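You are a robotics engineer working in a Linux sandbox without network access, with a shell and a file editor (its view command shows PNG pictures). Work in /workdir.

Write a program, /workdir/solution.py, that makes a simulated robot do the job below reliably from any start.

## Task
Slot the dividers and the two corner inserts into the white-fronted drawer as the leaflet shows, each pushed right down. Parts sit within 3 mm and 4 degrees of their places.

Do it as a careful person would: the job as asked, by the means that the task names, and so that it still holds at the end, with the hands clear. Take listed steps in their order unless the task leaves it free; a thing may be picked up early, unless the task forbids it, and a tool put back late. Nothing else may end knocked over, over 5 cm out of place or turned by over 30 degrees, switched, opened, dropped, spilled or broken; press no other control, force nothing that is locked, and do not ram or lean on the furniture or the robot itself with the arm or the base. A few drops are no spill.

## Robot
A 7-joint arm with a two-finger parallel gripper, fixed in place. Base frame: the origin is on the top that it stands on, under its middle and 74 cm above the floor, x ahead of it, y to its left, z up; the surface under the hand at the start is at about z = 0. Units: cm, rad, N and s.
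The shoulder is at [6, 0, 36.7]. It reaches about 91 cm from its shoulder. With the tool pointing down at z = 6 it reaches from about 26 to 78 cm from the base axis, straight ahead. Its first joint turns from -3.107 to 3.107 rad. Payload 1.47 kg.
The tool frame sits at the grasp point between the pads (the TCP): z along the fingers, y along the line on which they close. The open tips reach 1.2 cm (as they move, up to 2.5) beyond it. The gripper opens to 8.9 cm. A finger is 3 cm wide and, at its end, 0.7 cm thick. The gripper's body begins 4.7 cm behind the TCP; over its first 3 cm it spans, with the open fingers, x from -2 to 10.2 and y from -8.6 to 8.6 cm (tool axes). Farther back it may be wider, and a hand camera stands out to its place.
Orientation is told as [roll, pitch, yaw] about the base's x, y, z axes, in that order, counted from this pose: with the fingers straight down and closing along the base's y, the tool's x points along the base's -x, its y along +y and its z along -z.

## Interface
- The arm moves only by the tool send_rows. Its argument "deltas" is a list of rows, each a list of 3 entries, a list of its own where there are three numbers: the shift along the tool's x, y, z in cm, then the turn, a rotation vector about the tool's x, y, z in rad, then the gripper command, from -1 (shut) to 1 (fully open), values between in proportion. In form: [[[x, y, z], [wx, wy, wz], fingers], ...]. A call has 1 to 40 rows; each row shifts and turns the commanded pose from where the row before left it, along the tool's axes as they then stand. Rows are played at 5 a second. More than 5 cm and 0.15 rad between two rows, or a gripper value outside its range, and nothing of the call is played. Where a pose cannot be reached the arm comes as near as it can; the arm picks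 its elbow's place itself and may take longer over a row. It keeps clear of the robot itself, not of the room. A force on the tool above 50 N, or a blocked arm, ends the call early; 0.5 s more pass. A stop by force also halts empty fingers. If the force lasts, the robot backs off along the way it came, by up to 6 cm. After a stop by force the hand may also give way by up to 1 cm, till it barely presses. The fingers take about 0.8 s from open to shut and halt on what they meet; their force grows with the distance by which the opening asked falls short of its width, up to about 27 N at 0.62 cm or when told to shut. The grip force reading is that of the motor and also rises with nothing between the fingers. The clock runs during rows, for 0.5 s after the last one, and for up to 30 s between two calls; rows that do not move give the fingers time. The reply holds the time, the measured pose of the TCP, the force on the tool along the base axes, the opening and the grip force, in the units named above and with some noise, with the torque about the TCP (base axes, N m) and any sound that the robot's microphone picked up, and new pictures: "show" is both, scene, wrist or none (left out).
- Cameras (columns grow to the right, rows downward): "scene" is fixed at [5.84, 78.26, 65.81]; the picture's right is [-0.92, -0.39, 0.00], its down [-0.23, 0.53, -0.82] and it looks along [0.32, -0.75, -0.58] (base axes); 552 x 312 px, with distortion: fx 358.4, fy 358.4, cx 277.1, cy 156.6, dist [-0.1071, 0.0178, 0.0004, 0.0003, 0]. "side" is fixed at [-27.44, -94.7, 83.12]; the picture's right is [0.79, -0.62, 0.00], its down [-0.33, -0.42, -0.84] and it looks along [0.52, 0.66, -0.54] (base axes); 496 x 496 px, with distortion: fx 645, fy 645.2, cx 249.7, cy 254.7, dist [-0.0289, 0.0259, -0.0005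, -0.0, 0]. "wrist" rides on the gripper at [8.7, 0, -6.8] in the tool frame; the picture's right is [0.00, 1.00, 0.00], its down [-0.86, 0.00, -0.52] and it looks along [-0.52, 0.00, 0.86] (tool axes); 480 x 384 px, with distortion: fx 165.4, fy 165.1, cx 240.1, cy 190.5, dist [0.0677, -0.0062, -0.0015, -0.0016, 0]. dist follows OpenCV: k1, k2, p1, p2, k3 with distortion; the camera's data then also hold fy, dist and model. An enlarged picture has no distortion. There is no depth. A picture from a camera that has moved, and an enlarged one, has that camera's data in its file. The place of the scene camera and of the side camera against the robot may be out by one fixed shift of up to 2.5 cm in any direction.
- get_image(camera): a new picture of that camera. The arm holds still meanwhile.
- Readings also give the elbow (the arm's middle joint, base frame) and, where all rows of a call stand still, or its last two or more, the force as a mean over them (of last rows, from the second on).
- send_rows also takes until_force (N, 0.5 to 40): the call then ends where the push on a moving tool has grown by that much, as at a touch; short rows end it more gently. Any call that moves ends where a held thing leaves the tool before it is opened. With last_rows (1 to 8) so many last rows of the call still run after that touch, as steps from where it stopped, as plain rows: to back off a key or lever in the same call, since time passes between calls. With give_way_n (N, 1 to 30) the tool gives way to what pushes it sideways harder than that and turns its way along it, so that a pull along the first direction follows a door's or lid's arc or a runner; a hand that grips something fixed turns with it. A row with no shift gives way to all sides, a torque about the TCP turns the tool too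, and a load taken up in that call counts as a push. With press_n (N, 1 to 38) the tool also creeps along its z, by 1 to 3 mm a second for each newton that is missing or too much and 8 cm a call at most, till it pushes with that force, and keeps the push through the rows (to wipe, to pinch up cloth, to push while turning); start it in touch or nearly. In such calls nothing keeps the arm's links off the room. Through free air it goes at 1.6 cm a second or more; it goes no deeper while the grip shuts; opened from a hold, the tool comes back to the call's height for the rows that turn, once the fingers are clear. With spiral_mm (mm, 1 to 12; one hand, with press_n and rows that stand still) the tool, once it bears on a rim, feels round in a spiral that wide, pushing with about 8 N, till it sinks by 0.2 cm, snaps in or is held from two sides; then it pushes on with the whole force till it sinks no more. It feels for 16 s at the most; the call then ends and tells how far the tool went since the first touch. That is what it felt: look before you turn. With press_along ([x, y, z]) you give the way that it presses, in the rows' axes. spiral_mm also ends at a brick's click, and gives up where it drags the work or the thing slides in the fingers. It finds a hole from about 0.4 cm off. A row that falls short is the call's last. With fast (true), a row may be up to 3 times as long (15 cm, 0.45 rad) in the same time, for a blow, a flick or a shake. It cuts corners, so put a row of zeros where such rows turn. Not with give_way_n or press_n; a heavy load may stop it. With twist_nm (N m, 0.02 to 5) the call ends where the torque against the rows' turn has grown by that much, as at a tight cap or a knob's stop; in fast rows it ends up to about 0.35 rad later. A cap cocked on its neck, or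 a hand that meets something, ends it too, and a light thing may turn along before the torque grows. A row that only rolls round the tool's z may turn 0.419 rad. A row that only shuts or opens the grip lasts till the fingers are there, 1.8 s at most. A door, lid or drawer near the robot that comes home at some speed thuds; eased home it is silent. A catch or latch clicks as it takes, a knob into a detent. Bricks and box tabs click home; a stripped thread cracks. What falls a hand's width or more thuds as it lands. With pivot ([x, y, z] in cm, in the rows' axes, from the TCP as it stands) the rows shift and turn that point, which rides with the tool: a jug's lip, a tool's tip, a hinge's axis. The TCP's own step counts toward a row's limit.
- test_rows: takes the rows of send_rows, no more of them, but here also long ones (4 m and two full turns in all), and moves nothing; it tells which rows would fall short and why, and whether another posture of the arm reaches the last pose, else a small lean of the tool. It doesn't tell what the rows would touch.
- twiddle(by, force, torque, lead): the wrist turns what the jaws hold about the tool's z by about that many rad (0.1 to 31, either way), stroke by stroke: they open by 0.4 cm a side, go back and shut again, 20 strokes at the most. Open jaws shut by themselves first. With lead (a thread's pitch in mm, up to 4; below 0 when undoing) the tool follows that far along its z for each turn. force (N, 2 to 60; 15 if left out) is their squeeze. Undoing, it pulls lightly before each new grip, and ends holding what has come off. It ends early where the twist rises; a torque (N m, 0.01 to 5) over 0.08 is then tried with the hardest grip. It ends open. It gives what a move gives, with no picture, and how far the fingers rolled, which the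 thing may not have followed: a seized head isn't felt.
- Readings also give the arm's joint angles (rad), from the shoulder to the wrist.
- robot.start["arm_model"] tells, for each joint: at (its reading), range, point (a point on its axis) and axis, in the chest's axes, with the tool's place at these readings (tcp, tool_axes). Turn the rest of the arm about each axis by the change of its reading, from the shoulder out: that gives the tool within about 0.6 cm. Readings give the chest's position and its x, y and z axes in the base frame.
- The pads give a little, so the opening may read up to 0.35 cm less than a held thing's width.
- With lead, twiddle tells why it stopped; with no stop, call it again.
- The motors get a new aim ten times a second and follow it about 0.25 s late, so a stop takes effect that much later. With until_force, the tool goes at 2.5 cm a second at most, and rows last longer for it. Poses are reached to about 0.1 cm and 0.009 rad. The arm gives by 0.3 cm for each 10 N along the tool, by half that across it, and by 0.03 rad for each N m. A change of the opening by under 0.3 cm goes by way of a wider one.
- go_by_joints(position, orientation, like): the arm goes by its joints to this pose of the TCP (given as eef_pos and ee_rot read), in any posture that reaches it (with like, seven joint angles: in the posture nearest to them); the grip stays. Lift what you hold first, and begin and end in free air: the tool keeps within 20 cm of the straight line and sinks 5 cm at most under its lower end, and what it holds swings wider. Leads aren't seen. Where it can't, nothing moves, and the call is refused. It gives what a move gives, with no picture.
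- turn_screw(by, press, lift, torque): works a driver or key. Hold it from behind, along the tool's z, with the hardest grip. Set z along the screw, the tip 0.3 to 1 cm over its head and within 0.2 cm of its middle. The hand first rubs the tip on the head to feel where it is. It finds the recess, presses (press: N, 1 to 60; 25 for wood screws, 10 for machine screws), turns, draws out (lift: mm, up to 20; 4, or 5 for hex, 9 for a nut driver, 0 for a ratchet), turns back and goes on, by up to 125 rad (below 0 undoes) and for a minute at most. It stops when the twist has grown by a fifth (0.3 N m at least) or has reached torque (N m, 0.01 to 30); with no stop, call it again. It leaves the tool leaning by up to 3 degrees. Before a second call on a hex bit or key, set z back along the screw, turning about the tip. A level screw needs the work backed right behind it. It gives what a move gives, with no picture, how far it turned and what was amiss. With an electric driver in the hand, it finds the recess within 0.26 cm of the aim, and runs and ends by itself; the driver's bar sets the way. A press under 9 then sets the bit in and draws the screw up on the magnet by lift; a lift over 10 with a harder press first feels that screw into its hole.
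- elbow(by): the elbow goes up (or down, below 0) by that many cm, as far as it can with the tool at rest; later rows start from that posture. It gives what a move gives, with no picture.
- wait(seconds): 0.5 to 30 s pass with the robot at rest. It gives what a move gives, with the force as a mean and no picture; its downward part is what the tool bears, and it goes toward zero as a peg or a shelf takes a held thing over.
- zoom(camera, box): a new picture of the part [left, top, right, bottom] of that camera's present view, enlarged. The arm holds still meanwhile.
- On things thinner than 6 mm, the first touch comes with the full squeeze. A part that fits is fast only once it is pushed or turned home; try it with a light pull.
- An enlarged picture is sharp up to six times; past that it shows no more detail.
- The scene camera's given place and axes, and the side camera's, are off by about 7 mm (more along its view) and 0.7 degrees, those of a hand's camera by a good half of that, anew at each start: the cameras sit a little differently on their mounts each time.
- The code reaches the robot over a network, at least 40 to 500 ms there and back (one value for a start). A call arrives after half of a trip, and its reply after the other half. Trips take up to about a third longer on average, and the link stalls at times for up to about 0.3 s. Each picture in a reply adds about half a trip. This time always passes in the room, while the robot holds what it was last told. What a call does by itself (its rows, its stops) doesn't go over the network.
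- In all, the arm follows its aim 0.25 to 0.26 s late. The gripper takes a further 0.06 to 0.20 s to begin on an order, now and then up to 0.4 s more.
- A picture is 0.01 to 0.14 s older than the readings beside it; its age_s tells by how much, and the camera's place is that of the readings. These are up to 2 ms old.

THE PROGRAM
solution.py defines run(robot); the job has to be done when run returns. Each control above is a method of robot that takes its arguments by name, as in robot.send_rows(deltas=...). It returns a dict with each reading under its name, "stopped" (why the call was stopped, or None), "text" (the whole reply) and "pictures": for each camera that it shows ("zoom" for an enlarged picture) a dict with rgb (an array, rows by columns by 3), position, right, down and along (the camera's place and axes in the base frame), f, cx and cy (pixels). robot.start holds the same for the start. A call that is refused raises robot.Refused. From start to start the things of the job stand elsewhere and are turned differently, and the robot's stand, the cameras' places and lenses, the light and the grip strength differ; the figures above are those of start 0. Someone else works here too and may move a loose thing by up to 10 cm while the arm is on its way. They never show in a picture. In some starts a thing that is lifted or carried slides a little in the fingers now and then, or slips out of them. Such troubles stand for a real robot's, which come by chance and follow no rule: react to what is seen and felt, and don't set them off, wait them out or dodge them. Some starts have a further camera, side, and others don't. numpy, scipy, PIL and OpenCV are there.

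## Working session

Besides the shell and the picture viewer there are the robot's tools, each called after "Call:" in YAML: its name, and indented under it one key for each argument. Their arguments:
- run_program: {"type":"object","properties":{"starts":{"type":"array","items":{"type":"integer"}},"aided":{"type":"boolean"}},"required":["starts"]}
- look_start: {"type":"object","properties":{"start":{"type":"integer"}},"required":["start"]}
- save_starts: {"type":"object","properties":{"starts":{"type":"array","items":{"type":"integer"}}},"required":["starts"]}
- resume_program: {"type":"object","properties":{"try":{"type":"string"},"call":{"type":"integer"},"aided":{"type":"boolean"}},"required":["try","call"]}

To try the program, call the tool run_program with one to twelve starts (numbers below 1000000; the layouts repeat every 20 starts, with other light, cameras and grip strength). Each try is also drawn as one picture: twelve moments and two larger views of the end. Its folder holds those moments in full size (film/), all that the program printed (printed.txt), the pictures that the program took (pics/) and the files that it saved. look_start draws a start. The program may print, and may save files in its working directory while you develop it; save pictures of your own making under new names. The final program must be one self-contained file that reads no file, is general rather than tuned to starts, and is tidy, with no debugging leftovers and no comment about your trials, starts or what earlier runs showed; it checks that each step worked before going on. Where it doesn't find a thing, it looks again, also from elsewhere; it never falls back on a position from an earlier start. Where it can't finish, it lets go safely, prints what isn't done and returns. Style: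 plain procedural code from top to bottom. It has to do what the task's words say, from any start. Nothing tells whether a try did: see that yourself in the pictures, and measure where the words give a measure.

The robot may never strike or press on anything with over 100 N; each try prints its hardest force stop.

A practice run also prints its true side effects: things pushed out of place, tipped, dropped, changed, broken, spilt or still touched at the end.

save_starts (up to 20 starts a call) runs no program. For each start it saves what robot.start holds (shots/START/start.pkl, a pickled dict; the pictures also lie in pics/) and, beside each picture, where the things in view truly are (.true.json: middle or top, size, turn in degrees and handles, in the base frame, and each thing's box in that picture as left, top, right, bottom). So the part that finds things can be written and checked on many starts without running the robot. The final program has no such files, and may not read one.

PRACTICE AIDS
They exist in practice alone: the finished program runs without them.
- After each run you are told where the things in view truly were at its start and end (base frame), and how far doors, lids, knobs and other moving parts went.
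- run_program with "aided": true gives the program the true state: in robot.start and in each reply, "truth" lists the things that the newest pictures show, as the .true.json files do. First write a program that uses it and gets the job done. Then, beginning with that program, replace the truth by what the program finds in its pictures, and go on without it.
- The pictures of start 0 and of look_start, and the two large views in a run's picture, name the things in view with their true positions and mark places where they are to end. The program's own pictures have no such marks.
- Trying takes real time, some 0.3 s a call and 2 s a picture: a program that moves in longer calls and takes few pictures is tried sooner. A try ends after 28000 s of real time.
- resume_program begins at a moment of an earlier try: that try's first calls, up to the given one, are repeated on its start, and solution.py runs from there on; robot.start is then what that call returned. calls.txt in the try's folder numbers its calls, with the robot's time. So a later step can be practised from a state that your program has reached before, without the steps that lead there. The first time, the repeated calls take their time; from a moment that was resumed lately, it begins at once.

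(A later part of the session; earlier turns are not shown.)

```bash
cd /workdir && cat src/g_job.py
```

```text
# ---------------------------------------------------------------- taking and placing

def holding(job, grasp):
    return 0.8 * grasp["width"] - 0.25 < job["reply"]["opening"] < grasp["width"] + 0.35


def grip_and_lift(job, grasp):
    """Shut the fingers and lift a little, so that a part held askew can swing square. Tells whether it is held."""
    start = job["aim"]
    set_grip(job, 0)
    for height in (1.5, 3.5, 6):
        if job["reply"]["opening"] < 0.25 or not feel(job, raised(start, height), 15, 0.5) or holding(job, grasp):
            break
    if holding(job, grasp):
        return True
    note("  EMPTY", job["reply"]["opening"])
    if job["reply"]["opening"] > 0.25:
        feel(job, start, 4, 0.5)
    release(job, grasp["opening"])
    return False


def pick_up(job, part, option, views):
    """Take a part and carry it to over its new place. Tells whether the hand is there with it."""
    path = travel(job, hover_over(part["pose"] @ option["tool"]), OPEN if part["shape"]["cup"] else option["opening"],
                  option["plans"])
    note("  hover", round(option["effort"], 2), job["reply"]["time"], "slant", np.degrees(PI - tilt_of(job["aim"])).round(),
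         "grasp", option["tool"][:3, 3], option["width"], option["opening"], "to", option["end"][:3, 3])
    if part["settled"] and not confirm(job, views + [picture(job)], part):
        return False
    tool, part["settled"] = part["pose"] @ option["tool"], False
    part["misses"].append(tool)
    job["grip"] = grip_for(option["opening"])
    if not feel(job, backed(tool, 4.5), 6, 0.5):
        return False
    feel(job, tool, 4, 0.5)
    miss = (inv(tool) @ tool_of(job["reply"]))[:3, 3]
    if np.linalg.norm(miss) > 0.6:
        note("  BLOCKED", miss)
        move(job, [backed(tool, 4.5)], 2, rest=0)
        return False
    option["held"] = pose(-miss * [1, 0, 1]) @ option["held"]
    if not grip_and_lift(job, option):
        return False
    part["misses"].clear()
    return haul(job, part, option, [raised(job["aim"], path[1][2, 3] - job["aim"][2, 3]), *path[1:-1]])


def haul(job, part, grasp, path):
    """Carry the held part along a path. Where the arm can't, take it back. Tells whether it got there."""
    start, ahead = job["aim"], path
    for _ in range(2):
        arrived = move(job, ahead, rest=3)
        if arrived or job["reply"]["stopped"] or not holding(job, grasp):
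            break
        job["reply"] = job["robot"].elbow(by=10)
        ahead = ahead[np.argmin([np.abs(goal - job["aim"]).sum() for goal in ahead]):]
    unfold(job)
    part["pose"] = job["aim"] @ grasp["held"]
    if not holding(job, grasp):
        note("  LOST", job["reply"]["opening"], job["reply"]["eef_pos"], job["reply"]["time"])
        return False
    if not arrived:
        note("  SHORT")
        move(job, path[np.argmin([np.abs(goal - job["aim"]).sum() for goal in path])::-1])
        set_down(job, part, grasp, raised(start, -1.5) @ grasp["held"])
    return arrived


def release(job, opening):
    set_grip(job, opening)
    move(job, [backed(job["aim"], 4.5)], 2, rest=0)


def set_down(job, part, grasp, end):
    """Lower the held part till it rests at about the pose end, and let it go."""
    goal = end @ inv(grasp["held"])
    if creep(job, raised(goal, 1.8), 5):
        feel(job, raised(goal, -1.5), 5, 0.3)
    note("  set down", round(height_over(job, goal), 2), job["reply"]["opening"])
    release(job, grasp["opening"])
    part["pose"] = end


def put_aside(job, part, grasp):
    """Stand the held part on the board again. It is carried high, as it may hang crooked."""
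    move(job, [raised(job["aim"], 2)])
    start, bodies = job["aim"] @ grasp["held"], obstacles(job, part)
    ends = [end for end in upright_places(job, part) if can_set_down(part["shape"], grasp, end, bodies)]
    if not ends:
        raise Stuck(f"there is no room to put the {part['kind']} part down")
    angles = np.array([job["reply"]["joint angles"]])
    end, path = min(((end, plan) for end in ends for plan in carry_plans(part["shape"], grasp, start, end, 4)),
                    key=lambda pair: effort(job["arm"], angles, pair[1])[0] + 0.01 * len(pair[1]))
    if haul(job, part, grasp, path[1:-1]):
        set_down(job, part, grasp, end)


def shove(job, part, tool, shift, drag):
    """Move a part with the fingertips: bear lightly on its top and drag it, or push it from behind."""
    note("  SHOVE", "drag" if drag else "push", tool[:3, 3], np.degrees(slant_of(tool)).round(), shift)
    travel(job, hover_over(tool), 0, [[tool, pose(shift) @ tool]])
    unfold(job)
    part["misses"].append(tool)
    if feel(job, backed(tool, 4.5), 6, 0.5):
        free = feel(job, backed(tool, -1.4 if drag else 0), 2.5, 0.3)
        start = job["aim"]
        if drag and not free and height_over(job, tool) < 0.6:
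            move(job, [pose(shift) @ start], 0.3, press_n=3)
        elif free and not drag:
            feel(job, pose(shift) @ start, 4, 0.3)
            move(job, [pose(-0.4 * unit(shift)) @ job["aim"]], rest=0)
        part["pose"] = pose((job["aim"] - start)[:3, 3]) @ part["pose"]
        note("  shoved", (job["aim"] - start)[:3, 3], job["reply"]["force"])
        move(job, [backed(job["aim"], 4.5)], 2, rest=0)
    part["settled"] = False
    find_drawer_again(job)


def aim_at_seat(job, part, option):
    """With the part held over the drawer, see where both now are. Gives the tool's pose for the part right down."""
    shape, seat = part["shape"], inv(job["drawer"]) @ option["end"]
    for _ in range(3):
        view = picture(job)
        T, part["pose"] = view["tool"] @ option["held"], None
        if not check_drawer(job, view, (T, shape)):
            return None
        note("  in hand", terr(job, part, T))
        if shape["cup"]:
            T, share = max((fit_pose([view], shape, T @ pose(slid * X), [0.3, 0, 0.3, 0, 0.05, 0], [], [10, 6, 3, 2])
                            for slid in (0, -1, 1, -2, 2, -3, 3)), key=lambda fit: fit[1])
            note("  cup in hand", round(share, 2), terr(job, part, T))
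            if share > 0.4:
                option["held"] = inv(view["tool"]) @ T
        goal = job["drawer"] @ seat @ inv(option["held"])
        if np.linalg.norm((goal - job["aim"])[:2, 3]) < 1.5:
            return goal
        move(job, [raised(goal, height_over(job, goal))], rest=3)
    return None


def sink(job, grasp, goal, forces, step):
    """Lower the held part toward the tool's pose goal, harder if it rubs. Gives how far above that it ends."""
    for force in forces:
        if not holding(job, grasp) or feel(job, goal, force, step) or height_over(job, goal) < 0.3:
            break
    note("  sink", force, round(height_over(job, goal), 2), job["reply"]["wrist_torque"])
    return height_over(job, goal)


def lower_in(job, part, grasp, goal):
    """Feed the held part into the drawer, toward the tool's pose goal. Tells whether it went in.

    Where it catches, it may have slid in the fingers, so it is tried a little to either side.
    """
    mouth = RIM - FLOOR
    lowest = tip_reach(grasp["width"]) + 0.4 - grasp["tool"][2, 3] + CUP[2] / 2 if part["shape"]["cup"] else -0.1
    for shift in (0, 0.25, -0.25, 0.5, -0.5):
        aim = goal @ pose(shift * X)
        creep(job, raised(aim, mouth + 0.4), 2)
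        inside = (sink(job, grasp, raised(aim, mouth - 1.8), (2.5, 5), 0.2) < 0.4
                  and sink(job, grasp, raised(aim, lowest), (4, 8), 0.4) < 1.2)
        if inside or not holding(job, grasp):
            return inside
        move(job, [raised(aim, mouth + 0.8)], 1)
    return False


def pressing_pose(job, part, yaw):
    """The tool's pose and opening with the fingertips on a part that is right down in its seat."""
    shape = part["shape"]
    opening = 4.0 if shape["cup"] else 0.0
    place = carry(part["pose"], [HANDLES[part["kind"]][0], 0, shape["half"][2] + tip_reach(opening)])
    return hand_pose(place, yaw), opening


def press_home(job, part, yaw):
    """Push a part in its seat right down with the fingertips, and note whether it then is as low as it should be."""
    top, opening = pressing_pose(job, part, yaw)
    set_grip(job, opening)
    move(job, [raised(top, height_over(job, top))], 1, rest=0)
    for force in (8, 8, 15):
        feel(job, raised(top, -0.6), force, 0.4)
        height = height_over(job, top)
        if height < 0.2:
            break
    move(job, [raised(job["aim"], 5)], 2.5, rest=0)
    note("  pressed", round(height, 2), job["reply"]["time"])
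    part.update(fitted=-0.35 < height < 0.2, settled=False)


def insert(job, part, option):
    """Put the part that is held over the drawer into its seat, or else back on the board."""
    goal = aim_at_seat(job, part, option)
    if goal is not None and lower_in(job, part, option, goal):
        set_grip(job, option["width"] + (0.8 if part["shape"]["cup"] else 1.2))
        move(job, [raised(job["aim"], 3 if part["shape"]["cup"] else 4.5)], 2.5, rest=0)
        part["pose"] = goal @ option["held"]
        press_home(job, part, yaw_of(goal))
    elif holding(job, option):
        note("  WON'T GO")
        put_aside(job, part, option)
        if goal is None:
            find_drawer_again(job)


def seat_around(job, part):
    """The seat that a part is already partly in, if any."""
    for seat in seats_of(job, part):
        gap = inv(seat) @ part["pose"]
        if np.linalg.norm(gap[:2, 3]) < 0.8 and gap[2, 3] < RIM - FLOOR - 1 and np.linalg.norm(turn_of(gap)) < 0.2:
            return seat
    return None


def press_again(job, part, seat):
    """Bring the hand from elsewhere to a part that is in its seat, and push the part right down."""
    part["pose"] = seat
    yaw = yaw_of(seat) + PI * (seat[:3, 0] @ ((job["drawer"] - seat)[:3, 3] + X) < 0)
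    top, opening = pressing_pose(job, part, yaw)
    travel(job, raised(top, 7), opening, [[top]])
    unfold(job)
    press_home(job, part, yaw)


def rearrange(job, part, views):
    """Take one step toward standing up a part that can't go into the drawer as it lies.

    Gives the part to go on with: a twin takes over its seat where that makes room around it.
    """
    grasps, places = other_grasps(job, part["shape"], part["pose"]), resting_places(job, part)
    if option := plan_regrasp(job, part, part["pose"], grasps, places):
        note("  REGRASP")
        if pick_up(job, part, option, views):
            set_down(job, part, option, option["end"])
    elif twin := handier_twin(job, part):
        note("  TWIN")
        twin["seat"], part["seat"] = part["seat"], None
        return twin
    elif option := plan_shove(job, part, grasps, places):
        shove(job, part, **option)
    else:
        note("  NO PLAN")
        part.update(settled=False, misses=[])
    return part


def fit_part(job, part):
    """Look where the part is and take the next step toward its seat, until it is right down in it."""
    pressed = False
    for _ in range(24):
        note(part["kind"], job["reply"]["time"])
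        views = locate(job, part)
        seat = None if pressed else seat_around(job, part)
        pressed = seat is not None
        if pressed:
            press_again(job, part, seat)
        elif option := choose(job, part, part["pose"], insertions(job, part)):
            if pick_up(job, part, option, views):
                insert(job, part, option)
        else:
            part = rearrange(job, part, views)
        if part["fitted"]:
            return
    raise Stuck(f"the {part['kind']} part can't be brought into its place")


def next_part(job, kind):
    """Of the parts of a kind that have no seat yet, the one nearest the drawer."""
    loose = [part for part in job["parts"] if part["kind"] == kind and part["seat"] is None]
    return min(loose, key=lambda part: np.inf if part["pose"] is None else abs((part["pose"] - job["drawer"])[1, 3]))


def inspect(job):
    """Look at the filled drawer. Feel for each part that doesn't seem right down in its seat, and fit it anew if need be."""
    views = [look(job, job["drawer"] @ hand_pose([x, y, 18], 0, 0.4)) for x, y in ((-3, 9), (3, 4), (3, -4), (-3, -9))]
    T, share = fit_pose(views, SHAPES["drawer"], job["drawer"], [0.5, 0.5, 0, 0, 0, 0.03], solids(known(job)[1:]), [6, 3, 2])
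    if share > 0.4:
        move_drawer(job, T)
    for part in job["parts"]:
        seat = min(seats_of(job, part), key=lambda seat: np.abs(seat - part["pose"]).sum())
        T, share = refine(job, views, part, seat, False)
        rise = (carry(T, part["shape"]["points"]) - carry(seat, part["shape"]["points"]))[:, 2].max()
        note("  inspect", part["kind"], round(share, 2), round(rise, 2))
        if share < 0.25 or rise > 0.3:
            press_again(job, part, seat)
            if not part["fitted"]:
                fit_part(job, part)


def withdraw(job):
    """Lower what the hand may still hold till it rests, let go, and lift the hand clear."""
    if job["grip"] == -1 and job["reply"]["opening"] > 0.25:
        feel(job, raised(job["aim"], BOARD_TOP + 2 - job["aim"][2, 3]), 4)
        release(job, job["reply"]["opening"] + 1.2)
    move(job, [at_least(free_height(job) + 8, job["aim"])])


def run(robot):
    parts = [dict(kind=kind, shape=SHAPES[kind], pose=None, home=None, seat=None, settled=False, fitted=False, misses=[])
             for kind, *_ in LEAFLET]
    job = dict(robot=robot, reply=robot.start, aim=tool_of(robot.start), grip=1.0, arm=arm_model(robot.start), parts=parts,
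               mount=np.eye(4), board=pose([34, -8, BOARD_TOP]), rng=np.random.default_rng(0), shunned=[])
    try:
        survey(job)
        for kind, *seat in LEAFLET:
            part = next_part(job, kind)
            part["seat"] = seat
            fit_part(job, part)
        inspect(job)
    except (Stuck, robot.Refused) as reason:
        note("STUCK", reason)
        print(f"Stopped: {reason}. Not fitted: {', '.join(part['kind'] for part in parts if not part['fitted']) or 'none'}.")
    withdraw(job)
    note("end", verdict(job))
```

```bash
cd /workdir && cat src/f_plan.py
```

```text
# ---------------------------------------------------------------- planning
# A grasp holds "tool", the tool's pose in the part's frame as the fingers come round it, "held", the part's pose in
# the tool's frame once they have shut, and their "opening" and "width" before and after.

def room(tools, opening, bodies, stride=1):
    """The least gap between the hand and the bodies at each of the tool's poses."""
    return clearance(carry(np.array(tools), hand_points(opening)[::stride]), bodies).min(1)


def hand_fits(tools, opening, bodies, stride=1):
    """At which of the tool's poses the hand keeps off the bodies. Its tips may just touch what is under them."""
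    return room(raised(np.array(tools), 0.2), opening, bodies, stride) > 0.17


def hover_over(tool):
    return at_least(ALOFT, backed(tool, 4.5))


def can_reach(tool, grasp, bodies):
    """Whether the hand has room to come to this pose of the tool, and to open and shut there."""
    way = path_through(tool, [backed(tool, 4.5), hover_over(tool)], 1.0)
    return hand_fits([tool], grasp["width"], bodies).all() and hand_fits(way, grasp["opening"], bodies).all()


def fits_at(shape, T, bodies):
    return clearance(carry(raised(T, 0.2), shape["points"]), bodies).min() > 0.03


def usual_grasps(part):
    """Grasps by which a part can go straight into the drawer, the best first."""
    _, b, c = part["shape"]["half"]
    extra, depths = (1.8, (0.3, -0.9)) if part["shape"]["cup"] else (1.2, (0.7,))
    spots = [(x, 0, c - depth) for x in HANDLES[part["kind"]] for depth in depths]
    tools = [(rank, hand_pose(spot, yaw)) for rank, spot in enumerate(spots) for yaw in (0, PI)]
    return [dict(tool=tool, held=inv(tool), opening=2 * b + extra, width=2 * b, cost=rank) for rank, tool in tools]


def other_grasps(job, shape, T, count=150):
    """Grasps from all sides of a part that lies as in the pose T. The surer ones cost less."""
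    rng, grasps = job["rng"], []
    for side in pose(turn=Rotation.create_group("O").as_rotvec()):
        a, b, c = np.round(np.abs(side[:3, :3].T) @ shape["half"], 2)
        up = np.clip((T @ side)[2, :3], -1, 1)
        if 2 * b > OPEN - 1.5 or up[2] < -0.15 or abs(up[1]) > (1 if b < 1 else 0.8):
            continue
        for opening in np.minimum(2 * b + np.array([1.0, 1.8, 2.8]), OPEN):
            x = rng.uniform(-1, 1, count) * max(a - 1.0, 0.5)
            depth = np.exp(rng.uniform(np.log(0.45 if c < 1 else 1.2), np.log(3.0), count))
            pitch = np.arctan2(-up[0], abs(up[2]) + 0.1) * rng.choice([1, 1, 0.5, 0], count)
            pitch = np.clip(pitch + rng.normal(0, 0.45, count) * (rng.random(count) < 0.5), -0.85, 0.85)
            roll = np.clip(-np.arcsin(up[1]) * rng.choice([1, 1, 0.5, 0], count), -0.5, 0.5)
            inner = np.minimum(depth / 2, c)
            places = np.stack([x, 0 * x, c - inner], 1)
            advance = pose(np.outer(depth - inner + b * np.abs(np.sin(roll)) - tip_reach(2 * b), Z))
            tools = side @ hand_pose(places, 0, pitch, roll) @ advance
            held = inv(tools if c < 1 else side @ hand_pose(places, 0, pitch, 0) @ advance)
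            play, slant = room(tools, opening, [block(np.eye(4), shape)], 3), slant_of(T @ tools)
            costs = (0.7 * slant ** 2 + 0.8 * abs(roll) + 0.04 * abs(x) + 0.08 * cramp(job["arm"], T @ tools)
                     - 0.6 * np.log(np.minimum(depth, 2.2)) - 0.8 * play)
            grasps += [dict(tool=tools[k], held=held[k], opening=opening, width=2 * b, cost=costs[k])
                       for k in np.flatnonzero((play > 0.25) & (slant < 1.2))]
    return grasps


def sift(grasps, T, bodies):
    """The grasps of a part at the pose T for which, at a first look, the hand has room."""
    for key in ("width", "opening"):
        sizes, tools = np.array([grasp[key] for grasp in grasps]), np.array([grasp["tool"] for grasp in grasps])
        keep = np.zeros(len(grasps), bool)
        for size in set(sizes):
            keep[sizes == size] = hand_fits(T @ tools[sizes == size], size, bodies, 7)
        grasps = [grasp for grasp, fits in zip(grasps, keep) if fits]
    return grasps


def elsewhere(part, T):
    """Whether the pose T is another place for a part than its present one, or has another side up."""
    return part["pose"] is None or np.linalg.norm((T - part["pose"])[:3, 2:] * [3, 1]) > 1


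def upright_places(job, part):
    """Other poses in which a part would stand ready to go into the drawer: a divider in a rack, a cup on the board."""
    shape, bodies = part["shape"], obstacles(job, part)
    homes = [other["home"] for other in job["parts"] if other["home"] is not None
             and not (shape["cup"] or other["shape"]["cup"]) and other["shape"]["half"][0] > shape["half"][0] - 3.1]
    spots = [carry(job["board"], [x, y, 0]) for x in (-2, 8, -10) for y in (-39, 39)]
    places = ([turned(home, turn * Z) for home in homes for turn in (0, PI)]
              or [standing(job, shape, spot, yaw) for spot in spots for yaw in np.arange(4) * PI / 2])
    return [T for T in places if elsewhere(part, T) and fits_at(shape, T, bodies)
            and any(can_reach(T @ grasp["tool"], grasp, bodies) for grasp in usual_grasps(part))]


def resting_places(job, part):
    """Lists of poses to set a part down in: first upright, then such that further grasps can set it upright.

    Those are, for a cup, on its side, and for a divider, flat on a wall of the drawer or about to topple over.
    """
    shape, upright = part["shape"], upright_places(job, part)
    if shape["cup"]:
        lying = [raised(T, shape["half"][k] - shape["half"][2]) @ pose(turn=PI / 2 * axis)
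                 for T in upright for k, axis in ((1, X), (0, Y))]
        return upright, [T for T in lying if T[:3, 2] @ unit(T[:3, 3]) < -0.5]
    walls = ((3.2, INNER_Y + 0.7, 0), (3.2, -INNER_Y - 0.7, 0), (INNER_X + 0.65, 0, PI / 2))
    on_wall = [job["drawer"] @ pose([x, y, RIM + THICK / 2], (yaw + turn) * Z) @ pose(turn=PI / 2 * X)
               for x, y, yaw in walls for turn in (0, PI)]
    onward = [elsewhere(part, T) and choose(job, part, T, regrasps(job, part, T, other_grasps(job, shape, T), upright), 3)
              for T in on_wall]
    costs = [option["cost"] + option["effort"] if option else np.inf for option in onward]
    on_wall = [T @ pose(turn=turn * Z) for T, cost in zip(on_wall, costs) if cost < min(costs) + 0.5 for turn in (0, PI)]
    toppling = [job["board"] @ pose([-0.8, y, 2.9], turn * X) for y in (25, 28, 31, -25, -28) for turn in (-2.25, 2.25)]
    return upright, on_wall, toppling


def missed(part, tool):
    """Whether the hand has twice failed to move the part from about this pose."""
    near = 0.7 * len(part["misses"])
    return sum(np.linalg.norm((tool - T)[:3, 3]) < near and tool[:3, 2] @ T[:3, 2] > 0.97 for T in part["misses"]) > 1


def can_set_down(shape, grasp, end, bodies):
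    tool = end @ inv(grasp["held"])
    return slant_of(tool) < 1.0 and fits_at(shape, end, bodies) and can_reach(tool, grasp, bodies)


def carry_plans(shape, grasp, start, end, spare=0.0):
    """Lists of the tool's poses that take a part from start up, turn it, and take it across and down to the end."""
    grip, reach = inv(grasp["held"]), shape["half"][0]
    spot = [np.clip(start[0, 3], 15 + reach, 55 - reach), start[1, 3], 0]
    first, second = (pose(spot - T[:3, 3]) @ T for T in (start, end))
    points = np.vstack([shape["points"], carry(grip, hand_points(grasp["width"]))])
    plans = []
    for way in ways(first, second):
        path = np.array(path_through(raised(start, -start[2, 3]), [first, *way, raised(end, -end[2, 3])], 3.0))
        height = max(CARRY_HEIGHT + spare - carry(path, points)[..., 2].min(), start[2, 3] + 1.5)
        plans.append([start @ grip, *(raised(path, height) @ grip), end @ grip])
    return plans


def choose(job, part, T, pairs, count=10):
    """Of pairs of a grasp of a part at T and a pose to take it to, the first that is easy for the arm, with its plans."""
    options = []
    for grasp, end in islice(pairs, count):
        plans = carry_plans(part["shape"], grasp, T, end)
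        options.append(dict(grasp, end=end, plans=plans, effort=plan_route(job, hover_over(T @ grasp["tool"]), plans)[2]))
        if options[-1]["effort"] < 0.5:
            break
    return min((option for option in options if option["effort"] < 2), key=lambda option: option["effort"], default=None)


def insertions(job, part):
    """Pairs of a grasp and a seat for a part that is about upright."""
    T, bodies = part["pose"], obstacles(job, part)
    for grasp in sorted(usual_grasps(part), key=lambda grasp: grasp["cost"] + 0.1 * abs(yaw_of(T @ grasp["tool"]))):
        if tilt_of(T) < 0.45 and can_reach(T @ grasp["tool"], grasp, bodies) and not missed(part, T @ grasp["tool"]):
            inward = (job["drawer"] - seats_of(job, part)[0])[:3, 3] if part["shape"]["cup"] else X + 0.1 * Y
            yield grasp, max(seats_of(job, part), key=lambda seat: (seat @ grasp["tool"])[:3, 0] @ inward)


def regrasps(job, part, T, grasps, ends):
    """Pairs of one of the grasps of a part at the pose T, and one of the ends that it can be set down in.

    The first pair has the nearest end. Later ones spread over the others, which the arm may reach more easily.
    """
    bodies, ends = obstacles(job, part), np.reshape(ends, (-1, 4, 4))
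    grasps = [grasp for grasp in grasps if not missed(part, T @ grasp["tool"])]
    slants = np.array([slant_of(ends @ inv(grasp["held"])).min(initial=PI) for grasp in grasps])
    grasps = [grasps[k] for k in np.argsort([grasp["cost"] for grasp in grasps] + 0.7 * slants ** 2) if slants[k] < 1.0]
    uses = np.zeros(len(ends))
    for grasp in sift(grasps, T, bodies)[:60]:
        if can_reach(T @ grasp["tool"], grasp, bodies):
            costs = [np.linalg.norm((end - T)[:3, 3]) + 5 * abs(yaw_of(end @ inv(grasp["held"]))) for end in ends]
            for k in np.argsort(costs + 30 * uses):
                if can_set_down(part["shape"], grasp, ends[k], bodies):
                    uses[k] += 1
                    yield grasp, ends[k]
                    break


def plan_regrasp(job, part, T, grasps, places):
    """A way to move a part from the pose T to one of its resting places, if there is one."""
    for ends in places[:3 if tilt_of(T) > 2 else 2]:
        if option := choose(job, part, T, regrasps(job, part, T, grasps, ends)):
            return option
    return None


def handier_twin(job, part):
    """A part of the same kind that can go into the drawer first, with this one lying neither in its way nor on it."""
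    points = carry(part["pose"], part["shape"]["points"])
    inside = job["drawer"], np.array([box([-INNER_X - 0.8, -INNER_Y - 0.8, 0], [INNER_X + 0.8, INNER_Y + 0.8, 40])])
    for twin in job["parts"]:
        if twin["kind"] == part["kind"] and twin["seat"] is None and twin["settled"]:
            a, b, c = twin["shape"]["half"]
            above = twin["pose"], np.array([box([-a, -b, c - 0.3], [a, b, 40])])
            free = any(can_reach(twin["pose"] @ grasp["tool"], grasp, obstacles(job, twin)) for grasp in usual_grasps(twin))
            if free and clearance(points, [inside, above]).min() > 0:
                return twin
    return None


def pushes(job, shape, T, way, count=8000):
    """Poses of the shut hand just behind a part that is to slide along a way, the surer ones first."""
    rng, heading = job["rng"], pose(T[:3, 3], np.arctan2(way[1], way[0]) * Z)
    points = carry(inv(heading) @ T, shape["points"])
    rear = points[points[:, 0] < points[:, 0].min() + 2.5]
    quarters = rng.integers(4, size=count)
    tips = rng.uniform(rear.min(0) - [0, 1.6, 0.8], rear.max(0) + [0, 1.6, -0.3], (count, 3))
    tips[:, 0] = rear[:, 0].min() - np.where(quarters % 2, 0.75, 1.55) - rng.uniform(0.3, 1.0, count)
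    pitch, roll = rng.normal(0, 0.3, (2, count)) * (rng.random((2, count)) < 0.4)
    tools = backed(hand_pose(tips, quarters * PI / 2, pitch, roll), tip_reach(0))
    before, later = (clearance(carry(inv(pose(ahead * X) @ tools), rear), [(np.eye(4), hand_boxes(0))]).min(1)
                     for ahead in (0, 1.5))
    costs = 0.3 * (abs(tips[:, 1]) + tips[:, 2] + cramp(job["arm"], heading @ tools)) + abs(pitch) + abs(roll) + 2 * later
    return heading @ tools[[k for k in np.argsort(costs) if before[k] > 0.35 and later[k] < -0.3]]


def perches(job, shape, T, way, count=600):
    """Poses of the shut hand with its tips on top of a part that is to be dragged along a way, the surer ones first."""
    rng, points = job["rng"], carry(T, cover_boxes(shape["boxes"], 0.4))
    spots = (points[rng.integers(len(points), size=count)] + rng.normal(0, 0.5, (count, 3))) * [1, 1, 0]
    tools = hand_pose(spots, np.arctan2(way[1], way[0]) + rng.integers(4, size=count) * PI / 2)
    heights = points[:, 2] * np.all(np.abs(carry(inv(tools), points)[..., :2]) < [1.5, 0.7], -1)
    tops = heights.max(1)
    touching = (heights > tops[:, None] - 0.3).sum(1) * (tops > 0)
    tools[:, 2, 3] = tops + tip_reach(0)
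    costs = 0.2 * np.linalg.norm((spots - T[:3, 3])[:, :2], axis=1) - np.log(touching + 1) - 1.5 * tops
    return tools[[k for k in np.argsort(costs) if touching[k] > 3]]


def is_flat(part):
    return abs(part["pose"][2, 1]) > 0.9 and not part["shape"]["cup"]


def slides(job, part):
    """Shifts by which a part can slide, the shorter ones first, each with the pose that it would then have.

    A divider that lies flat may climb onto the rails on its way.
    """
    shape, T, bodies = part["shape"], part["pose"], obstacles(job, part)
    level = turned(T, np.cross(T[:3, 1] * np.sign(T[2, 1]), Z))
    angles = [yaw + k * PI / 2 for yaw in (yaw_of(job["drawer"]), yaw_of(T)) for k in range(4)]
    angles = angles[:4] if abs(np.sin(2 * (angles[4] - angles[0]))) < 0.05 else angles
    for distance in (*np.arange(2, 8), *np.arange(8, 20, 1.5)):
        for angle in angles:
            way = np.array([np.cos(angle), np.sin(angle), 0])
            path = pose(np.outer(np.arange(0, distance + 0.1, 0.5), way))
            path[:, 2, 3] = 0.1 + np.minimum(np.arange(len(path)) * 0.12, 0.9) * is_flat(part)
            clashes = (clearance(carry(path @ T, shape["points"]), bodies) < -0.05).sum(1)
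            ends = [pose(distance * way) @ T]
            if is_flat(part):
                ends[:0] = [pose(distance * way + (job["board"] - T)[2, 3] * Z + z * Z) @ level for z in (0.3, 1.3)]
            x, y, _ = (inv(job["board"]) @ ends[0])[:3, 3]
            if clashes.max() <= clashes[0] + 2 and abs(x + 0.8) < 16.5 and abs(y) < 42:
                yield distance * way, next((end for end in ends if fits_at(shape, end, bodies)), ends[-1])


def plan_stroke(job, part, shift, drag):
    """Where to put the shut fingers to drag a part by a shift, or else to push it, if they have room."""
    shape, T, bodies, way = part["shape"], part["pose"], obstacles(job, part), unit(shift)
    tools, shift = (perches(job, shape, T, way), shift) if drag else (pushes(job, shape, T, way), shift + 0.7 * way)
    for tool in tools[hand_fits(tools, 0, bodies, 3)][:30] if len(tools) else []:
        stroke = path_through(hover_over(tool), [backed(tool, 4.5), tool, pose(shift) @ tool], 1.0)
        if not missed(part, tool) and hand_fits(stroke, 0, bodies).all() and plan_route(job, stroke[0], [stroke])[2] < 1:
            return dict(tool=tool, shift=shift, drag=drag)
    return None


def plan_shove(job, part, grasps, places):
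    """A stroke that slides a part to where it can be grasped, else one that tips it over, else any that moves it."""
    T, options, tried = part["pose"], list(slides(job, part)), []
    means = (True, False) if is_flat(part) else (False,)
    for shift, end in options:
        if all(unit(shift) @ way < 0.999 for way in tried) and plan_regrasp(job, part, end, grasps, places):
            tried.append(unit(shift))
            if stroke := next(filter(None, (plan_stroke(job, part, shift, drag) for drag in means)), None):
                return stroke
    shifts = [shift for shift, _ in options[:14]]
    tries = [(4 * unit(shift), True) for shift in shifts[:4] if abs(unit(shift) @ T[:3, 1]) > 0.9 and not part["shape"]["cup"]]
    tries += [(shift, drag) for shift in job["rng"].permutation(shifts) for drag in means]
    return next(filter(None, (plan_stroke(job, part, *each) for each in tries)), None)
```

```bash
cd /workdir && cat src/d_arm.py
```

```text
# ---------------------------------------------------------------- the arm's posture

def arm_model(start):
    """The arm's geometry, with joint ranges that keep it off its stops, off itself and high over the table."""
    model = start["arm_model"]
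    low, high = np.array(model["range"]).T + [[0.3], [-0.3]]
    low[1:5], high[1:5] = (-1.2, -2.2, 0.5, -2.2), (1.2, 2.2, 2.85, 2.2)
    return dict(axis=unit(np.array(model["axis"])), point=np.array(model["point"]), at=np.array(model["at"]),
                tool=frame(model["tcp"], model["tool_axes"]), low=low, high=high,
                chest=frame(start["chest position"], start["chest axes"]))


def arm_state(arm, angles):
    """The tool's poses and Jacobians (in m and rad) for a stack of joint angles."""
    T, joints = np.tile(arm["chest"], (len(angles), 1, 1)), []
    for axis, point, turns in zip(arm["axis"], arm["point"], (angles - arm["at"]).T):
        joints.append((T[:, :3, :3] @ axis, carry(T, [point])[:, 0]))
        T = T @ pose(point, np.outer(turns, axis)) @ pose(-point)
    T = T @ arm["tool"]
    return T, np.stack([np.hstack([np.cross(axis, T[:, :3, 3] - point) / 100, axis]) for axis, point in joints], -1)


def track(arm, angles, goal, rounds=3):
    """The joint angles that the arm comes to on its way to a goal, and by how much they miss it."""
    for _ in range(rounds):
        T, J = arm_state(arm, angles)
        turn = Rotation.from_matrix(goal[:3, :3] @ np.swapaxes(T[:, :3, :3], 1, 2)).as_rotvec()
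        miss = np.hstack([(goal[:3, 3] - T[:, :3, 3]) / 100, turn])
        across = np.swapaxes(J, 1, 2)
        step = (across @ np.linalg.solve(J @ across + 1e-4 * np.eye(6), miss[..., None]))[..., 0]
        angles = angles + step / np.maximum(np.abs(step).max(1, keepdims=True) / 0.3, 1)
    return angles, np.linalg.norm(miss, axis=1)


def cramp(arm, tools):
    """By how much the wrist is too near the shoulder with the tool at these poses."""
    offset = backed(tools, 22)[..., :2, 3] - arm["point"][1, :2]
    return np.maximum(25 - np.linalg.norm(offset, axis=-1), 0)


def strain(arm, angles):
    """How far postures pass the joints' ranges, or lean the upper arm far to the left."""
    beyond = np.maximum(arm["low"] - angles, angles - arm["high"]).max(-1)
    lean = np.sin(angles[..., 1]) * (np.sin(angles[..., 0]) - 0.3 * np.cos(angles[..., 0]))
    return np.maximum(np.maximum(beyond, 1.5 * (lean - 0.42)), 0)


def postures(arm, goal, rng, count):
    """Joint angles that put the tool at the goal, with the elbow leaning more or less to either side."""
    bearing = np.arctan2(goal[1, 3], goal[0, 3] - arm["point"][0, 0])
    arm_roll, wrist_roll = rng.uniform(-2.1, 2.1, (2, count))
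    seeds = [bearing, 0, 0, 2.6, 0, 0.4, 0] + rng.normal(size=(count, 7)) * [0.3, 0.3, 0, 0.2, 0, 0.6, 0]
    seeds[:, 0] -= arm_roll
    seeds[:, 1], seeds[:, 2], seeds[:, 4] = -0.3 * arm_roll * wrist_roll, arm_roll, wrist_roll
    seeds[:, 6] = (bearing - yaw_of(goal) - 0.7 * wrist_roll + PI) % (2 * PI) - PI
    angles, miss = track(arm, seeds, goal, 14)
    return angles[(miss < 0.002) & (strain(arm, angles) < 0.15)]


def effort(arm, angles, path):
    """How hard a path is from each of the postures: joints that race, come near their stops or fall short."""
    worst = np.zeros((3, len(angles)))
    for goal in path:
        before = angles
        angles, miss = track(arm, angles, goal)
        worst = np.maximum(worst, [np.abs(angles - before).max(1), 2 * strain(arm, angles), 30 * miss])
    return worst.sum(0)


def free_height(job):
    """The height at which the empty hand clears all parts. One that has gone astray may stick up a good way."""
    tops = [(15 if "drawer" in job else 0) if part["pose"] is None else carry(part["pose"], part["shape"]["points"])[:, 2].max()
            for part in job["parts"]]
    return max(ALOFT, max(tops) + 5.5)


def at_least(height, T):
    return raised(T, max(height - T[2, 3], 0))


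def hazard(job, starts, ends):
    """The cost of straight ways of the joints: their length, the hand's straying from free air, refused postures."""
    angles = np.linspace(*np.broadcast_arrays(starts, ends), 12)
    corners = [[0, -5.2, 2], [0, 5.2, 2], [0, -8.6, -5], [0, 8.6, -5], [11.8, 0, -6.2], [11.8, 0, -10.5]]
    x, y, z = carry(arm_state(job["arm"], angles.reshape(-1, 7))[0], corners).T
    stray = np.max([free_height(job) - 3.5 - z, x - 47 - 0.45 * np.minimum(z, 25), 17 - x, z - 55,
                    np.minimum(np.abs(y - job["board"][1, 3]) - 49, 20 - z)], 0)
    stray = np.maximum(stray, 0).max(0).reshape(angles.shape[:-1]).mean(0)
    shunned = sum(np.exp(-((angles[1:] - posture) ** 2).sum(-1) / 0.1).max(0) for posture in job["shunned"])
    return 0.5 * stray + shunned + 0.015 * np.abs(ends - starts).max(-1)


def plan_route(job, goal, plans):
    """Plan a way of the joints to free air at or above the goal, to arrive in a posture that suits one of the plans.

    A plan is a list of goals to go through from there. Gives the postures on
    the way, that plan and its cost.
    """
    arm, rng, now = job["arm"], job["rng"], np.array(job["reply"]["joint angles"])
    goal = at_least(free_height(job), goal)
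    lasts = postures(arm, goal, rng, 150)
    if not len(lasts):
        return [], plans[0], np.inf
    efforts = np.array([effort(arm, lasts, path_through(goal, plan, 2.0)) for plan in plans])
    best = np.argsort(efforts.min(0) + 0.01 * np.abs(lasts - now).max(1))[:25]
    lasts, efforts = lasts[best], efforts[:, best]
    y = (job["aim"][1, 3] + goal[1, 3]) / 2
    hubs = np.vstack([now] + [postures(arm, hand_pose([38, y, z], yaw), rng, 12)
                              for z in (free_height(job) + 8, 34) for yaw in (-1.2, 0, 1.2)])
    costs = hazard(job, now, hubs)[:, None] + hazard(job, hubs[:, None], lasts) + efforts.min(0)
    hub, last = np.unravel_index(costs.argmin(), costs.shape)
    route = [posture for a, b in ((now, hubs[hub]), (hubs[hub], lasts[last]))
             for posture in np.linspace(a, b, 1 + int(np.ceil(np.abs(b - a).max() / 1.0)))[1:]]
    return route, plans[efforts[:, last].argmin()], costs.min()


# ---------------------------------------------------------------- moving

def go_by_joints(job, goal, like):
    """Go to the goal in about that posture. Tells whether the arm got there."""
    orientation = Rotation.from_matrix((goal @ pose(turn=PI * Y))[:3, :3]).as_euler("xyz")
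    try:
        job["reply"] = job["robot"].go_by_joints(position=goal[:3, 3].tolist(), orientation=orientation.tolist(),
                                                 like=np.asarray(like, float).tolist())
    except job["robot"].Refused as why:
        note("     ! refused", goal[:3, 3], np.array(like), np.array(job["reply"]["joint angles"]), why)
        return False
    job["aim"] = tool_of(job["reply"]) if job["reply"]["stopped"] else goal
    return not job["reply"]["stopped"]


def between(start, goal, share):
    return pose(share * (goal - start)[:3, 3]) @ start @ pose(turn=share * turn_of(inv(start) @ goal))


def path_through(start, goals, step):
    """Poses in straight lines from start through the goals, a row apart."""
    path = [start]
    for goal in goals:
        start = path[-1]
        gap = inv(start) @ goal
        n = int(np.ceil(max(np.linalg.norm(gap[:3, 3]) / step, np.linalg.norm(turn_of(gap)) / 0.12, 0.5)))
        path += [between(start, goal, k / n) for k in range(1, n + 1)]
    return path


def ways(start, goal):
    """Lists of goals that lead from start to the goal. Where the hand has far to turn, it may turn either way."""
    if abs(turn_of(goal @ inv(start))[2]) < 1.7:
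        return [[goal]]
    middle = between(start, goal, 0.5)
    return [[middle, goal], [turned(middle, PI * Z), goal]]


def move(job, goals, step=3.5, rest=2, **options):
    """Move the tool through the goals. Tells whether it got to the last without a stop.

    job["aim"] follows the robot's commanded pose, from which the next rows count.
    """
    path = path_through(job["aim"], goals, step)
    path += path[-1:] * rest
    for first in range(0, len(path) - 1, 40):
        piece = path[first:first + 41]
        steps = [inv(a) @ b for a, b in zip(piece, piece[1:])]
        rows = [[step[:3, 3].tolist(), turn_of(step).tolist(), job["grip"]] for step in steps]
        reply = job["reply"] = job["robot"].send_rows(deltas=rows, **options)
        tool = tool_of(reply)
        if "row's line" in (reply["stopped"] or ""):
            passed = np.array(path_through(piece[0], piece[1:], 0.05))
            job["aim"] = passed[np.argmin(np.linalg.norm(passed[:, :3, 3] - tool[:3, 3], axis=1))]
            return False
        if reply["stopped"] or "press_n" in options or any(key.startswith("out of reach") for key in reply):
            job["aim"] = tool
            return False
        job["aim"] = piece[-1]
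    return True


def set_grip(job, opening):
    """Open the fingers to a width, or with 0 shut them. Gives the width that they come to."""
    job["grip"] = grip_for(opening)
    move(job, [job["aim"]], rest=3)
    return job["reply"]["opening"]


def grip_for(opening):
    return float(np.clip(opening / 4.43 - 1, -1, 1))


def feel(job, goal, force, step=0.4):
    """Move to the goal, but stop at a touch. Tells whether the way was free."""
    return move(job, [goal], step, rest=1, until_force=force)


def creep(job, goal, force):
    """Come slowly to the goal through free air, and take out what the readings show to be amiss."""
    for _ in range(3):
        if not feel(job, goal, force, 0.3):
            return False
        miss = inv(goal) @ tool_of(job["reply"])
        shift, turn = miss[:3, 3] * 0.4, turn_of(miss) * (np.abs(turn_of(miss)) > 0.0055)
        job["aim"] = goal @ pose(shift, turn)
        if np.linalg.norm(miss[:2, 3]) < 0.12 and not turn.any():
            break
    return True


def unfold(job):
    """Where the arm is folded tight, lift the elbow, so that the forearm stays off the shoulder."""
    if job["reply"]["joint angles"][3] > 2.9:
        job["reply"] = job["robot"].elbow(by=10)


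def height_over(job, T):
    """How far the tool is above the pose T."""
    return job["reply"]["eef_pos"][2] - T[2, 3]


def rise(job):
    if job["aim"][2, 3] < free_height(job) - 0.1:
        move(job, [at_least(free_height(job), job["aim"])], rest=0)


def travel(job, goal, opening, plans=([],)):
    """Take the empty hand to a goal aloft, in a posture that suits one of the plans for later. Gives that plan."""
    rise(job)
    for _ in range(5):
        route, plan, cost = plan_route(job, goal, plans)
        for posture in route:
            if not go_by_joints(job, arm_state(job["arm"], posture[None])[0][0], posture):
                job["shunned"].append(posture)
                break
        else:
            break
    job["grip"] = grip_for(opening)
    move(job, [at_least(free_height(job), goal), goal], rest=3)
    return plan


def picture(job):
    return make_view(job["robot"].get_image(camera="wrist")["pictures"]["wrist"], job["reply"], job["mount"])


def closeup(job, view, spot, radius):
    """An enlarged picture of what the hand camera's present view shows around a spot."""
    pixel, depth = project(view, spot)
    size = np.array(view["image"].shape[1::-1])
    half = np.clip(view["f"][0] * radius / depth / size[1], 0.1, 0.4) * size
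    corner = np.clip(pixel - half, 0, size - 1 - 2 * half)
    reply = job["robot"].zoom(camera="wrist", box=[int(edge) for edge in (*corner, *(corner + 2 * half))])
    return make_view(reply["pictures"]["zoom"], job["reply"], job["mount"])


def look(job, goal):
    travel(job, at_least(free_height(job), goal), OPEN)
    return picture(job)
```

```bash
cd /workdir && cat src/e_world.py
```

```text
# ---------------------------------------------------------------- what is where

class Stuck(Exception):
    """The job can't go on."""


SURVEY = [  # places, yaws, pitches and rolls of the hand in the drawer's frame
    ([-2, -40, 19], 0, 0.3, 0), ([5, -26, 18], 0, 0.45, 0), ([0, -10, 17], 0, 0.15, -0.4), ([3, 0, 18], -PI / 2, 0.5, 0),
    ([3, 0, 18], PI / 2, 0.2, 0), ([0, 10, 17], 0, 0.15, 0.4), ([5, 26, 18], 0, 0.45, 0), ([-2, 40, 19], 0, 0.3, 0)]


def known(job, but=None):
    """The drawer and the parts whose places are known, as (pose, shape)."""
    return [(job["drawer"], SHAPES["drawer"])] + [
        (part["pose"], part["shape"]) for part in job["parts"] if part is not but and part["pose"] is not None]


def solids(things):
    return [(T, shape["boxes"]) for T, shape in things]


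def block(T, shape):
    """A thing as a body to keep off, with a cup's hollow filled."""
    return T, np.array([box(-CUP / 2, CUP / 2)]) if shape["cup"] else shape["boxes"]


def racks(job):
    """The rails that the dividers stand between, as bodies."""
    rails = []
    for part in job["parts"]:
        if not part["shape"]["cup"] and part["home"] is not None:
            a, _, h = part["shape"]["half"]
            rails.append((part["home"], np.array([box([-0.8 * a, 0.4 * s, -h], [0.8 * a, 1.2 * s, 1 - h]) for s in (-1, 1)])))
    return rails


def ground(job):
    """The board and the table as a body."""
    return job["board"], np.array([box([-17.8, -44, -2], [16.2, 44, 0]), box([-60, -90, -20], [60, 90, -BOARD_TOP])])


def obstacles(job, but):
    """All that the hand must keep off, other than one part, as bodies."""
    tray = job["board"], np.array([box([-30, 45.8, -1], [30, 80, 5]), box([-30, 50, -1], [30, 80, 14])])
    leaflet = job["board"] @ pose([17.8, 0, -BOARD_TOP], 0.45 * Y), np.array([box([0, -22, 0], [8, 22, 30])])
    stand = np.eye(4), np.array([box([-20, -18, 0], [12, 18, 11]), box([-5, -8, 0], [13, 8, 45])])
    return [block(*thing) for thing in known(job, but)] + racks(job) + [ground(job), tray, leaflet, stand]


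def standing(job, shape, place, yaw):
    """The pose of a part that stands on the board at a place."""
    return pose([place[0], place[1], job["board"][2, 3] + shape["half"][2]], yaw * Z)


def seats_of(job, part):
    """The poses that a part may have in the drawer."""
    x, y, yaw = part["seat"]
    turns = [0] if part["kind"] in ("medium", "short") else [0, PI]
    return [job["drawer"] @ pose([x, y, FLOOR + part["shape"]["half"][2]], (yaw + turn) * Z) for turn in turns]


def move_drawer(job, T):
    """Note a new pose of the drawer, which takes the fitted parts along."""
    for part in job["parts"]:
        if part["fitted"]:
            part["pose"] = T @ inv(job["drawer"]) @ part["pose"]
    job["drawer"] = T


def overview(job, y):
    """Find the drawer in a picture from high above, looking from other places too if need be."""
    for shift in (0, -14, 14, -28):
        view = look(job, hand_pose([38, y + shift, 32], 0, 0.3))
        T, share = search_drawer(view, job["rng"])
        note("overview", T[:3, 3], round(share, 2))
        if share > 0.3:
            return view, pose([T[0, 3], T[1, 3], job["board"][2, 3]], yaw_of(T) * Z)
    raise Stuck("the drawer can't be found")


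def find_drawer_again(job):
    """Bring the drawer's pose up to date, as it stands loose on the board."""
    move_drawer(job, overview(job, job["drawer"][1, 3])[1])


def survey_views(job):
    return [look(job, job["board"] @ hand_pose(*stop)) for stop in SURVEY]


def survey(job):
    """Look the board over: find the drawer, correct the camera's mount by it, and find the parts."""
    go_by_joints(job, hand_pose([38, 0, 32], 0, 0.3), [0, -0.8, 0, 2.8, 0, 0.9, 0])
    view, job["board"] = overview(job, 0)
    views = [view] + survey_views(job)
    job["drawer"], share = fit_pose(views, SHAPES["drawer"], job["board"], [1, 1, 0.3, 0, 0, 0.05], [],
                                    [12, 8, 5, 3, 2, 1.5], [0.5, 0.5, 0.5, 0.01, 0.01, 0.01])
    if share < 0.5:
        raise Stuck("the drawer doesn't look as it should")
    job.update(board=job["drawer"], mount=inv(view["given"]) @ view["camera"], light=board_tones(views, job["drawer"]))
    note("drawer", job["drawer"][:3, 3], np.degrees(yaw_of(job["drawer"])), round(share, 2))
    for colour, breadth in (("orange", 1), ("walnut", 2), ("teal", 1), ("white", 1)):
        parts = [part for part in job["parts"] if part["shape"]["colour"] == colour]
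        for part, T in zip(parts, find_standing(job, views, parts, breadth)[1]):
            part.update(pose=T, home=T, settled=T is not None)
            note("found", part["kind"], T is not None and terr(job, part, T))


def standing_fits(job, views, part):
    """The different places at which the views show a part standing, as (how well, pose), the best first."""
    fits = []
    for start in search_part(job, views, part, True):
        if all(np.linalg.norm((start - T)[:3, 3]) > 1.5 for _, T in fits):
            T, share = refine(job, views, part, start, True)
            score = evidence(job, views, part, T)
            if score > 0.3 and share > 0.45:
                fits.append((score + share, T))
    return sorted(fits, key=lambda fit: -fit[0])


def find_standing(job, views, parts, breadth):
    """Find standing parts, each with those before it set aside. Gives how well they fit in all, and their poses.

    So many places are tried for the first, as two dividers in a line look much like a longer one.
    """
    if not parts:
        return 0, []
    outcomes = []
    for value, T in standing_fits(job, views, parts[0])[:breadth] or [(0, None)]:
        parts[0].update(pose=T, home=T)
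        total, poses = find_standing(job, views, parts[1:], 1)
        outcomes.append((value + total, [T] + poses))
        note("  outcome", parts[0]["kind"], round(value, 2), round(value + total, 2), T is not None and T[:2, 3])
    parts[0].update(pose=None, home=None)
    return max(outcomes, key=lambda outcome: outcome[0])


def refine(job, views, part, T, level, reaches=(6, 4, 3, 2)):
    """Fit a part to the views from the pose T, if level as standing on the board. Also gives the share of edges found."""
    slack = [0.5, 0.5, 0, 0, 0, 0.05] if level else [0.5, 0.5, 0.5, 0.2, 0.08, 0.08]
    start = standing(job, part["shape"], T[:2, 3], yaw_of(T)) if level else T
    return fit_pose(views, part["shape"], start, slack, solids(known(job, part)) + racks(job), reaches)


def evidence(job, views, part, T):
    backdrops = [backdrop(job, view, part) for view in views]
    gaps = clearance(carry(T, part["shape"]["points"]), solids(known(job, part)) + racks(job) + [ground(job)], 3.0)
    return (part_score(views, backdrops, part["shape"], T[None], 1) - unrest(gaps[None]))[0]


def confirm(job, views, part):
    """Bring the pose of a standing part up to date. Tells whether the last of the views shows it there."""
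    T, share = refine(job, views, part, part["pose"], True)
    score = evidence(job, views[-1:], part, T)
    note("  confirm", len(views), round(score, 2), round(share, 2), terr(job, part, T))
    part["settled"] = (share > 0.42 and score > 0.2) if part["shape"]["cup"] else (share > 0.52 and score > -0.45)
    if part["settled"]:
        part["pose"] = T
    return part["settled"]


def lookouts(job, spot):
    """Poses of the hand for looking at a spot from four sides."""
    middle = job["board"][1, 3]
    side = 1 if spot[1] < middle else -1
    for x, y, yaw in ((-4, 9, 0), (1, -10, 0), (-9, 3, -PI / 2), (10, -3, PI / 2)):
        y = np.clip(spot[1] + side * y, middle - 50, middle + 42)
        x = np.clip(spot[0] + x, max((30 if yaw else 35) - 0.3 * abs(y), 24), 46)
        yield hand_pose([x, y, ALOFT + 1.5], side * yaw, 0.3)


def identify(job, part, views, closeups):
    """The pose that suits a part best, whichever way it lies, with the share of its edges found and its score."""
    shape = part["shape"]

    def polish(T, level=False):
        T, share = refine(job, closeups, part, refine(job, views, part, T, level, (3, 2))[0], level, (4, 3, 2))
        return T, share, evidence(job, views + closeups, part, T)

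    def best(fits):
        return max(fits, key=lambda fit: fit[1] + 2 * fit[2])

    fit = best(polish(T) for upright, count in ((True, 2), (False, 4))
               for T in search_part(job, views, part, upright)[:count])
    turns = Rotation.create_group("O" if shape["cup"] else "D2").as_rotvec()
    fit = best([fit] + [polish(fit[0] @ pose(turn=turn)) for turn in turns])
    if tilt_of(fit[0]) < 0.2 and abs(fit[0][2, 3] - job["board"][2, 3] - shape["half"][2]) < 0.5:
        level = polish(fit[0], True)
        if level[1] > fit[1] - 0.06 and level[2] > fit[2] - 0.1:
            return level
    return fit


def check_neighbours(job, part, views):
    """Bring the loose parts around a stray one up to date, as it may have knocked them."""
    points = carry(part["pose"], part["shape"]["points"])
    for other in job["parts"]:
        loose = other["seat"] is None and other["pose"] is not None
        if loose and clearance(points, [block(other["pose"], other["shape"])], 6.0).min() < 5:
            foot = pose(-other["shape"]["half"][2] * Z)
            starts = [other["pose"] @ foot @ pose(turn=lean * X) @ inv(foot) for lean in (0, -0.24, 0.24)]
            T, share = max((refine(job, views, other, T, False) for T in starts), key=lambda fit: fit[1])
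            note("  neighbour", round(share, 2), terr(job, other, T))
            if share > 0.45 and np.linalg.norm((T - other["pose"])[:3, 3]) > 0.3:
                other.update(pose=T, settled=tilt_of(T) < 0.05)


def locate(job, part):
    """Find a part: where it stood, else around where it was last, else anywhere. Gives pictures of it."""
    spot = (job["aim"] if part["pose"] is None else part["pose"])[:3, 3]
    if part["settled"]:
        views = [look(job, next(lookouts(job, spot)))]
        if confirm(job, views, part):
            return views
    part["pose"], guesses = None, []
    for attempt in range(7):
        spot = np.array([spot[0], spot[1], min(spot[2], RIM)])
        views, closeups = [], []
        for tool in lookouts(job, spot + job["rng"].uniform(-3, 3, 3) * (attempt > 0)):
            views.append(look(job, tool))
            closeups.append(closeup(job, views[-1], spot, min(part["shape"]["half"][0] + 4, 13)))
        T, share, score = identify(job, part, views, closeups)
        note("  search", attempt, round(score, 2), round(share, 2), terr(job, part, T), job["reply"]["time"], case=(job, part, T))
        doubt = 0.03 * attempt
        if min(share, score) > 0.3 - doubt and share + score > 1 - 2.4 * doubt and np.linalg.norm(T[:3, 3] - spot) < 4.5:
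            part.update(pose=T, settled=tilt_of(T) < 0.001)
            check_neighbours(job, part, views + closeups)
            return views
        guesses.append(T)
        if score < 0.35 or attempt % 3 == 2:
            views += survey_views(job)
            guesses += [search_part(job, views, part, upright)[0] for upright in (True, False)]
            T = max(guesses, key=lambda T: evidence(job, views, part, T))
        spot = T[:3, 3]
    raise Stuck(f"the {part['kind']} part can't be found")


def check_drawer(job, view, held):
    """Bring the drawer's pose up to date by a picture from just above it. Tells whether the picture shows it."""
    bodies, slack = solids(known(job)[1:] + [held]), [0.5, 0.5, 0, 0, 0, 0.03]
    T, share = fit_pose([view], SHAPES["drawer"], job["drawer"], slack, bodies, [6, 3, 2, 1.5])
    if share < 0.4:
        T = search_drawer(view, job["rng"])[0]
        T = pose([T[0, 3], T[1, 3], job["board"][2, 3]], yaw_of(T) * Z)
        T, share = fit_pose([view], SHAPES["drawer"], T, slack, bodies[-1:], [6, 3, 2, 1.5])
    note("  drawer", (T - job["drawer"])[:2, 3], np.degrees(yaw_of(T)).round(2), round(share, 2))
    if share > 0.4:
        move_drawer(job, T)
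    return share > 0.4
```

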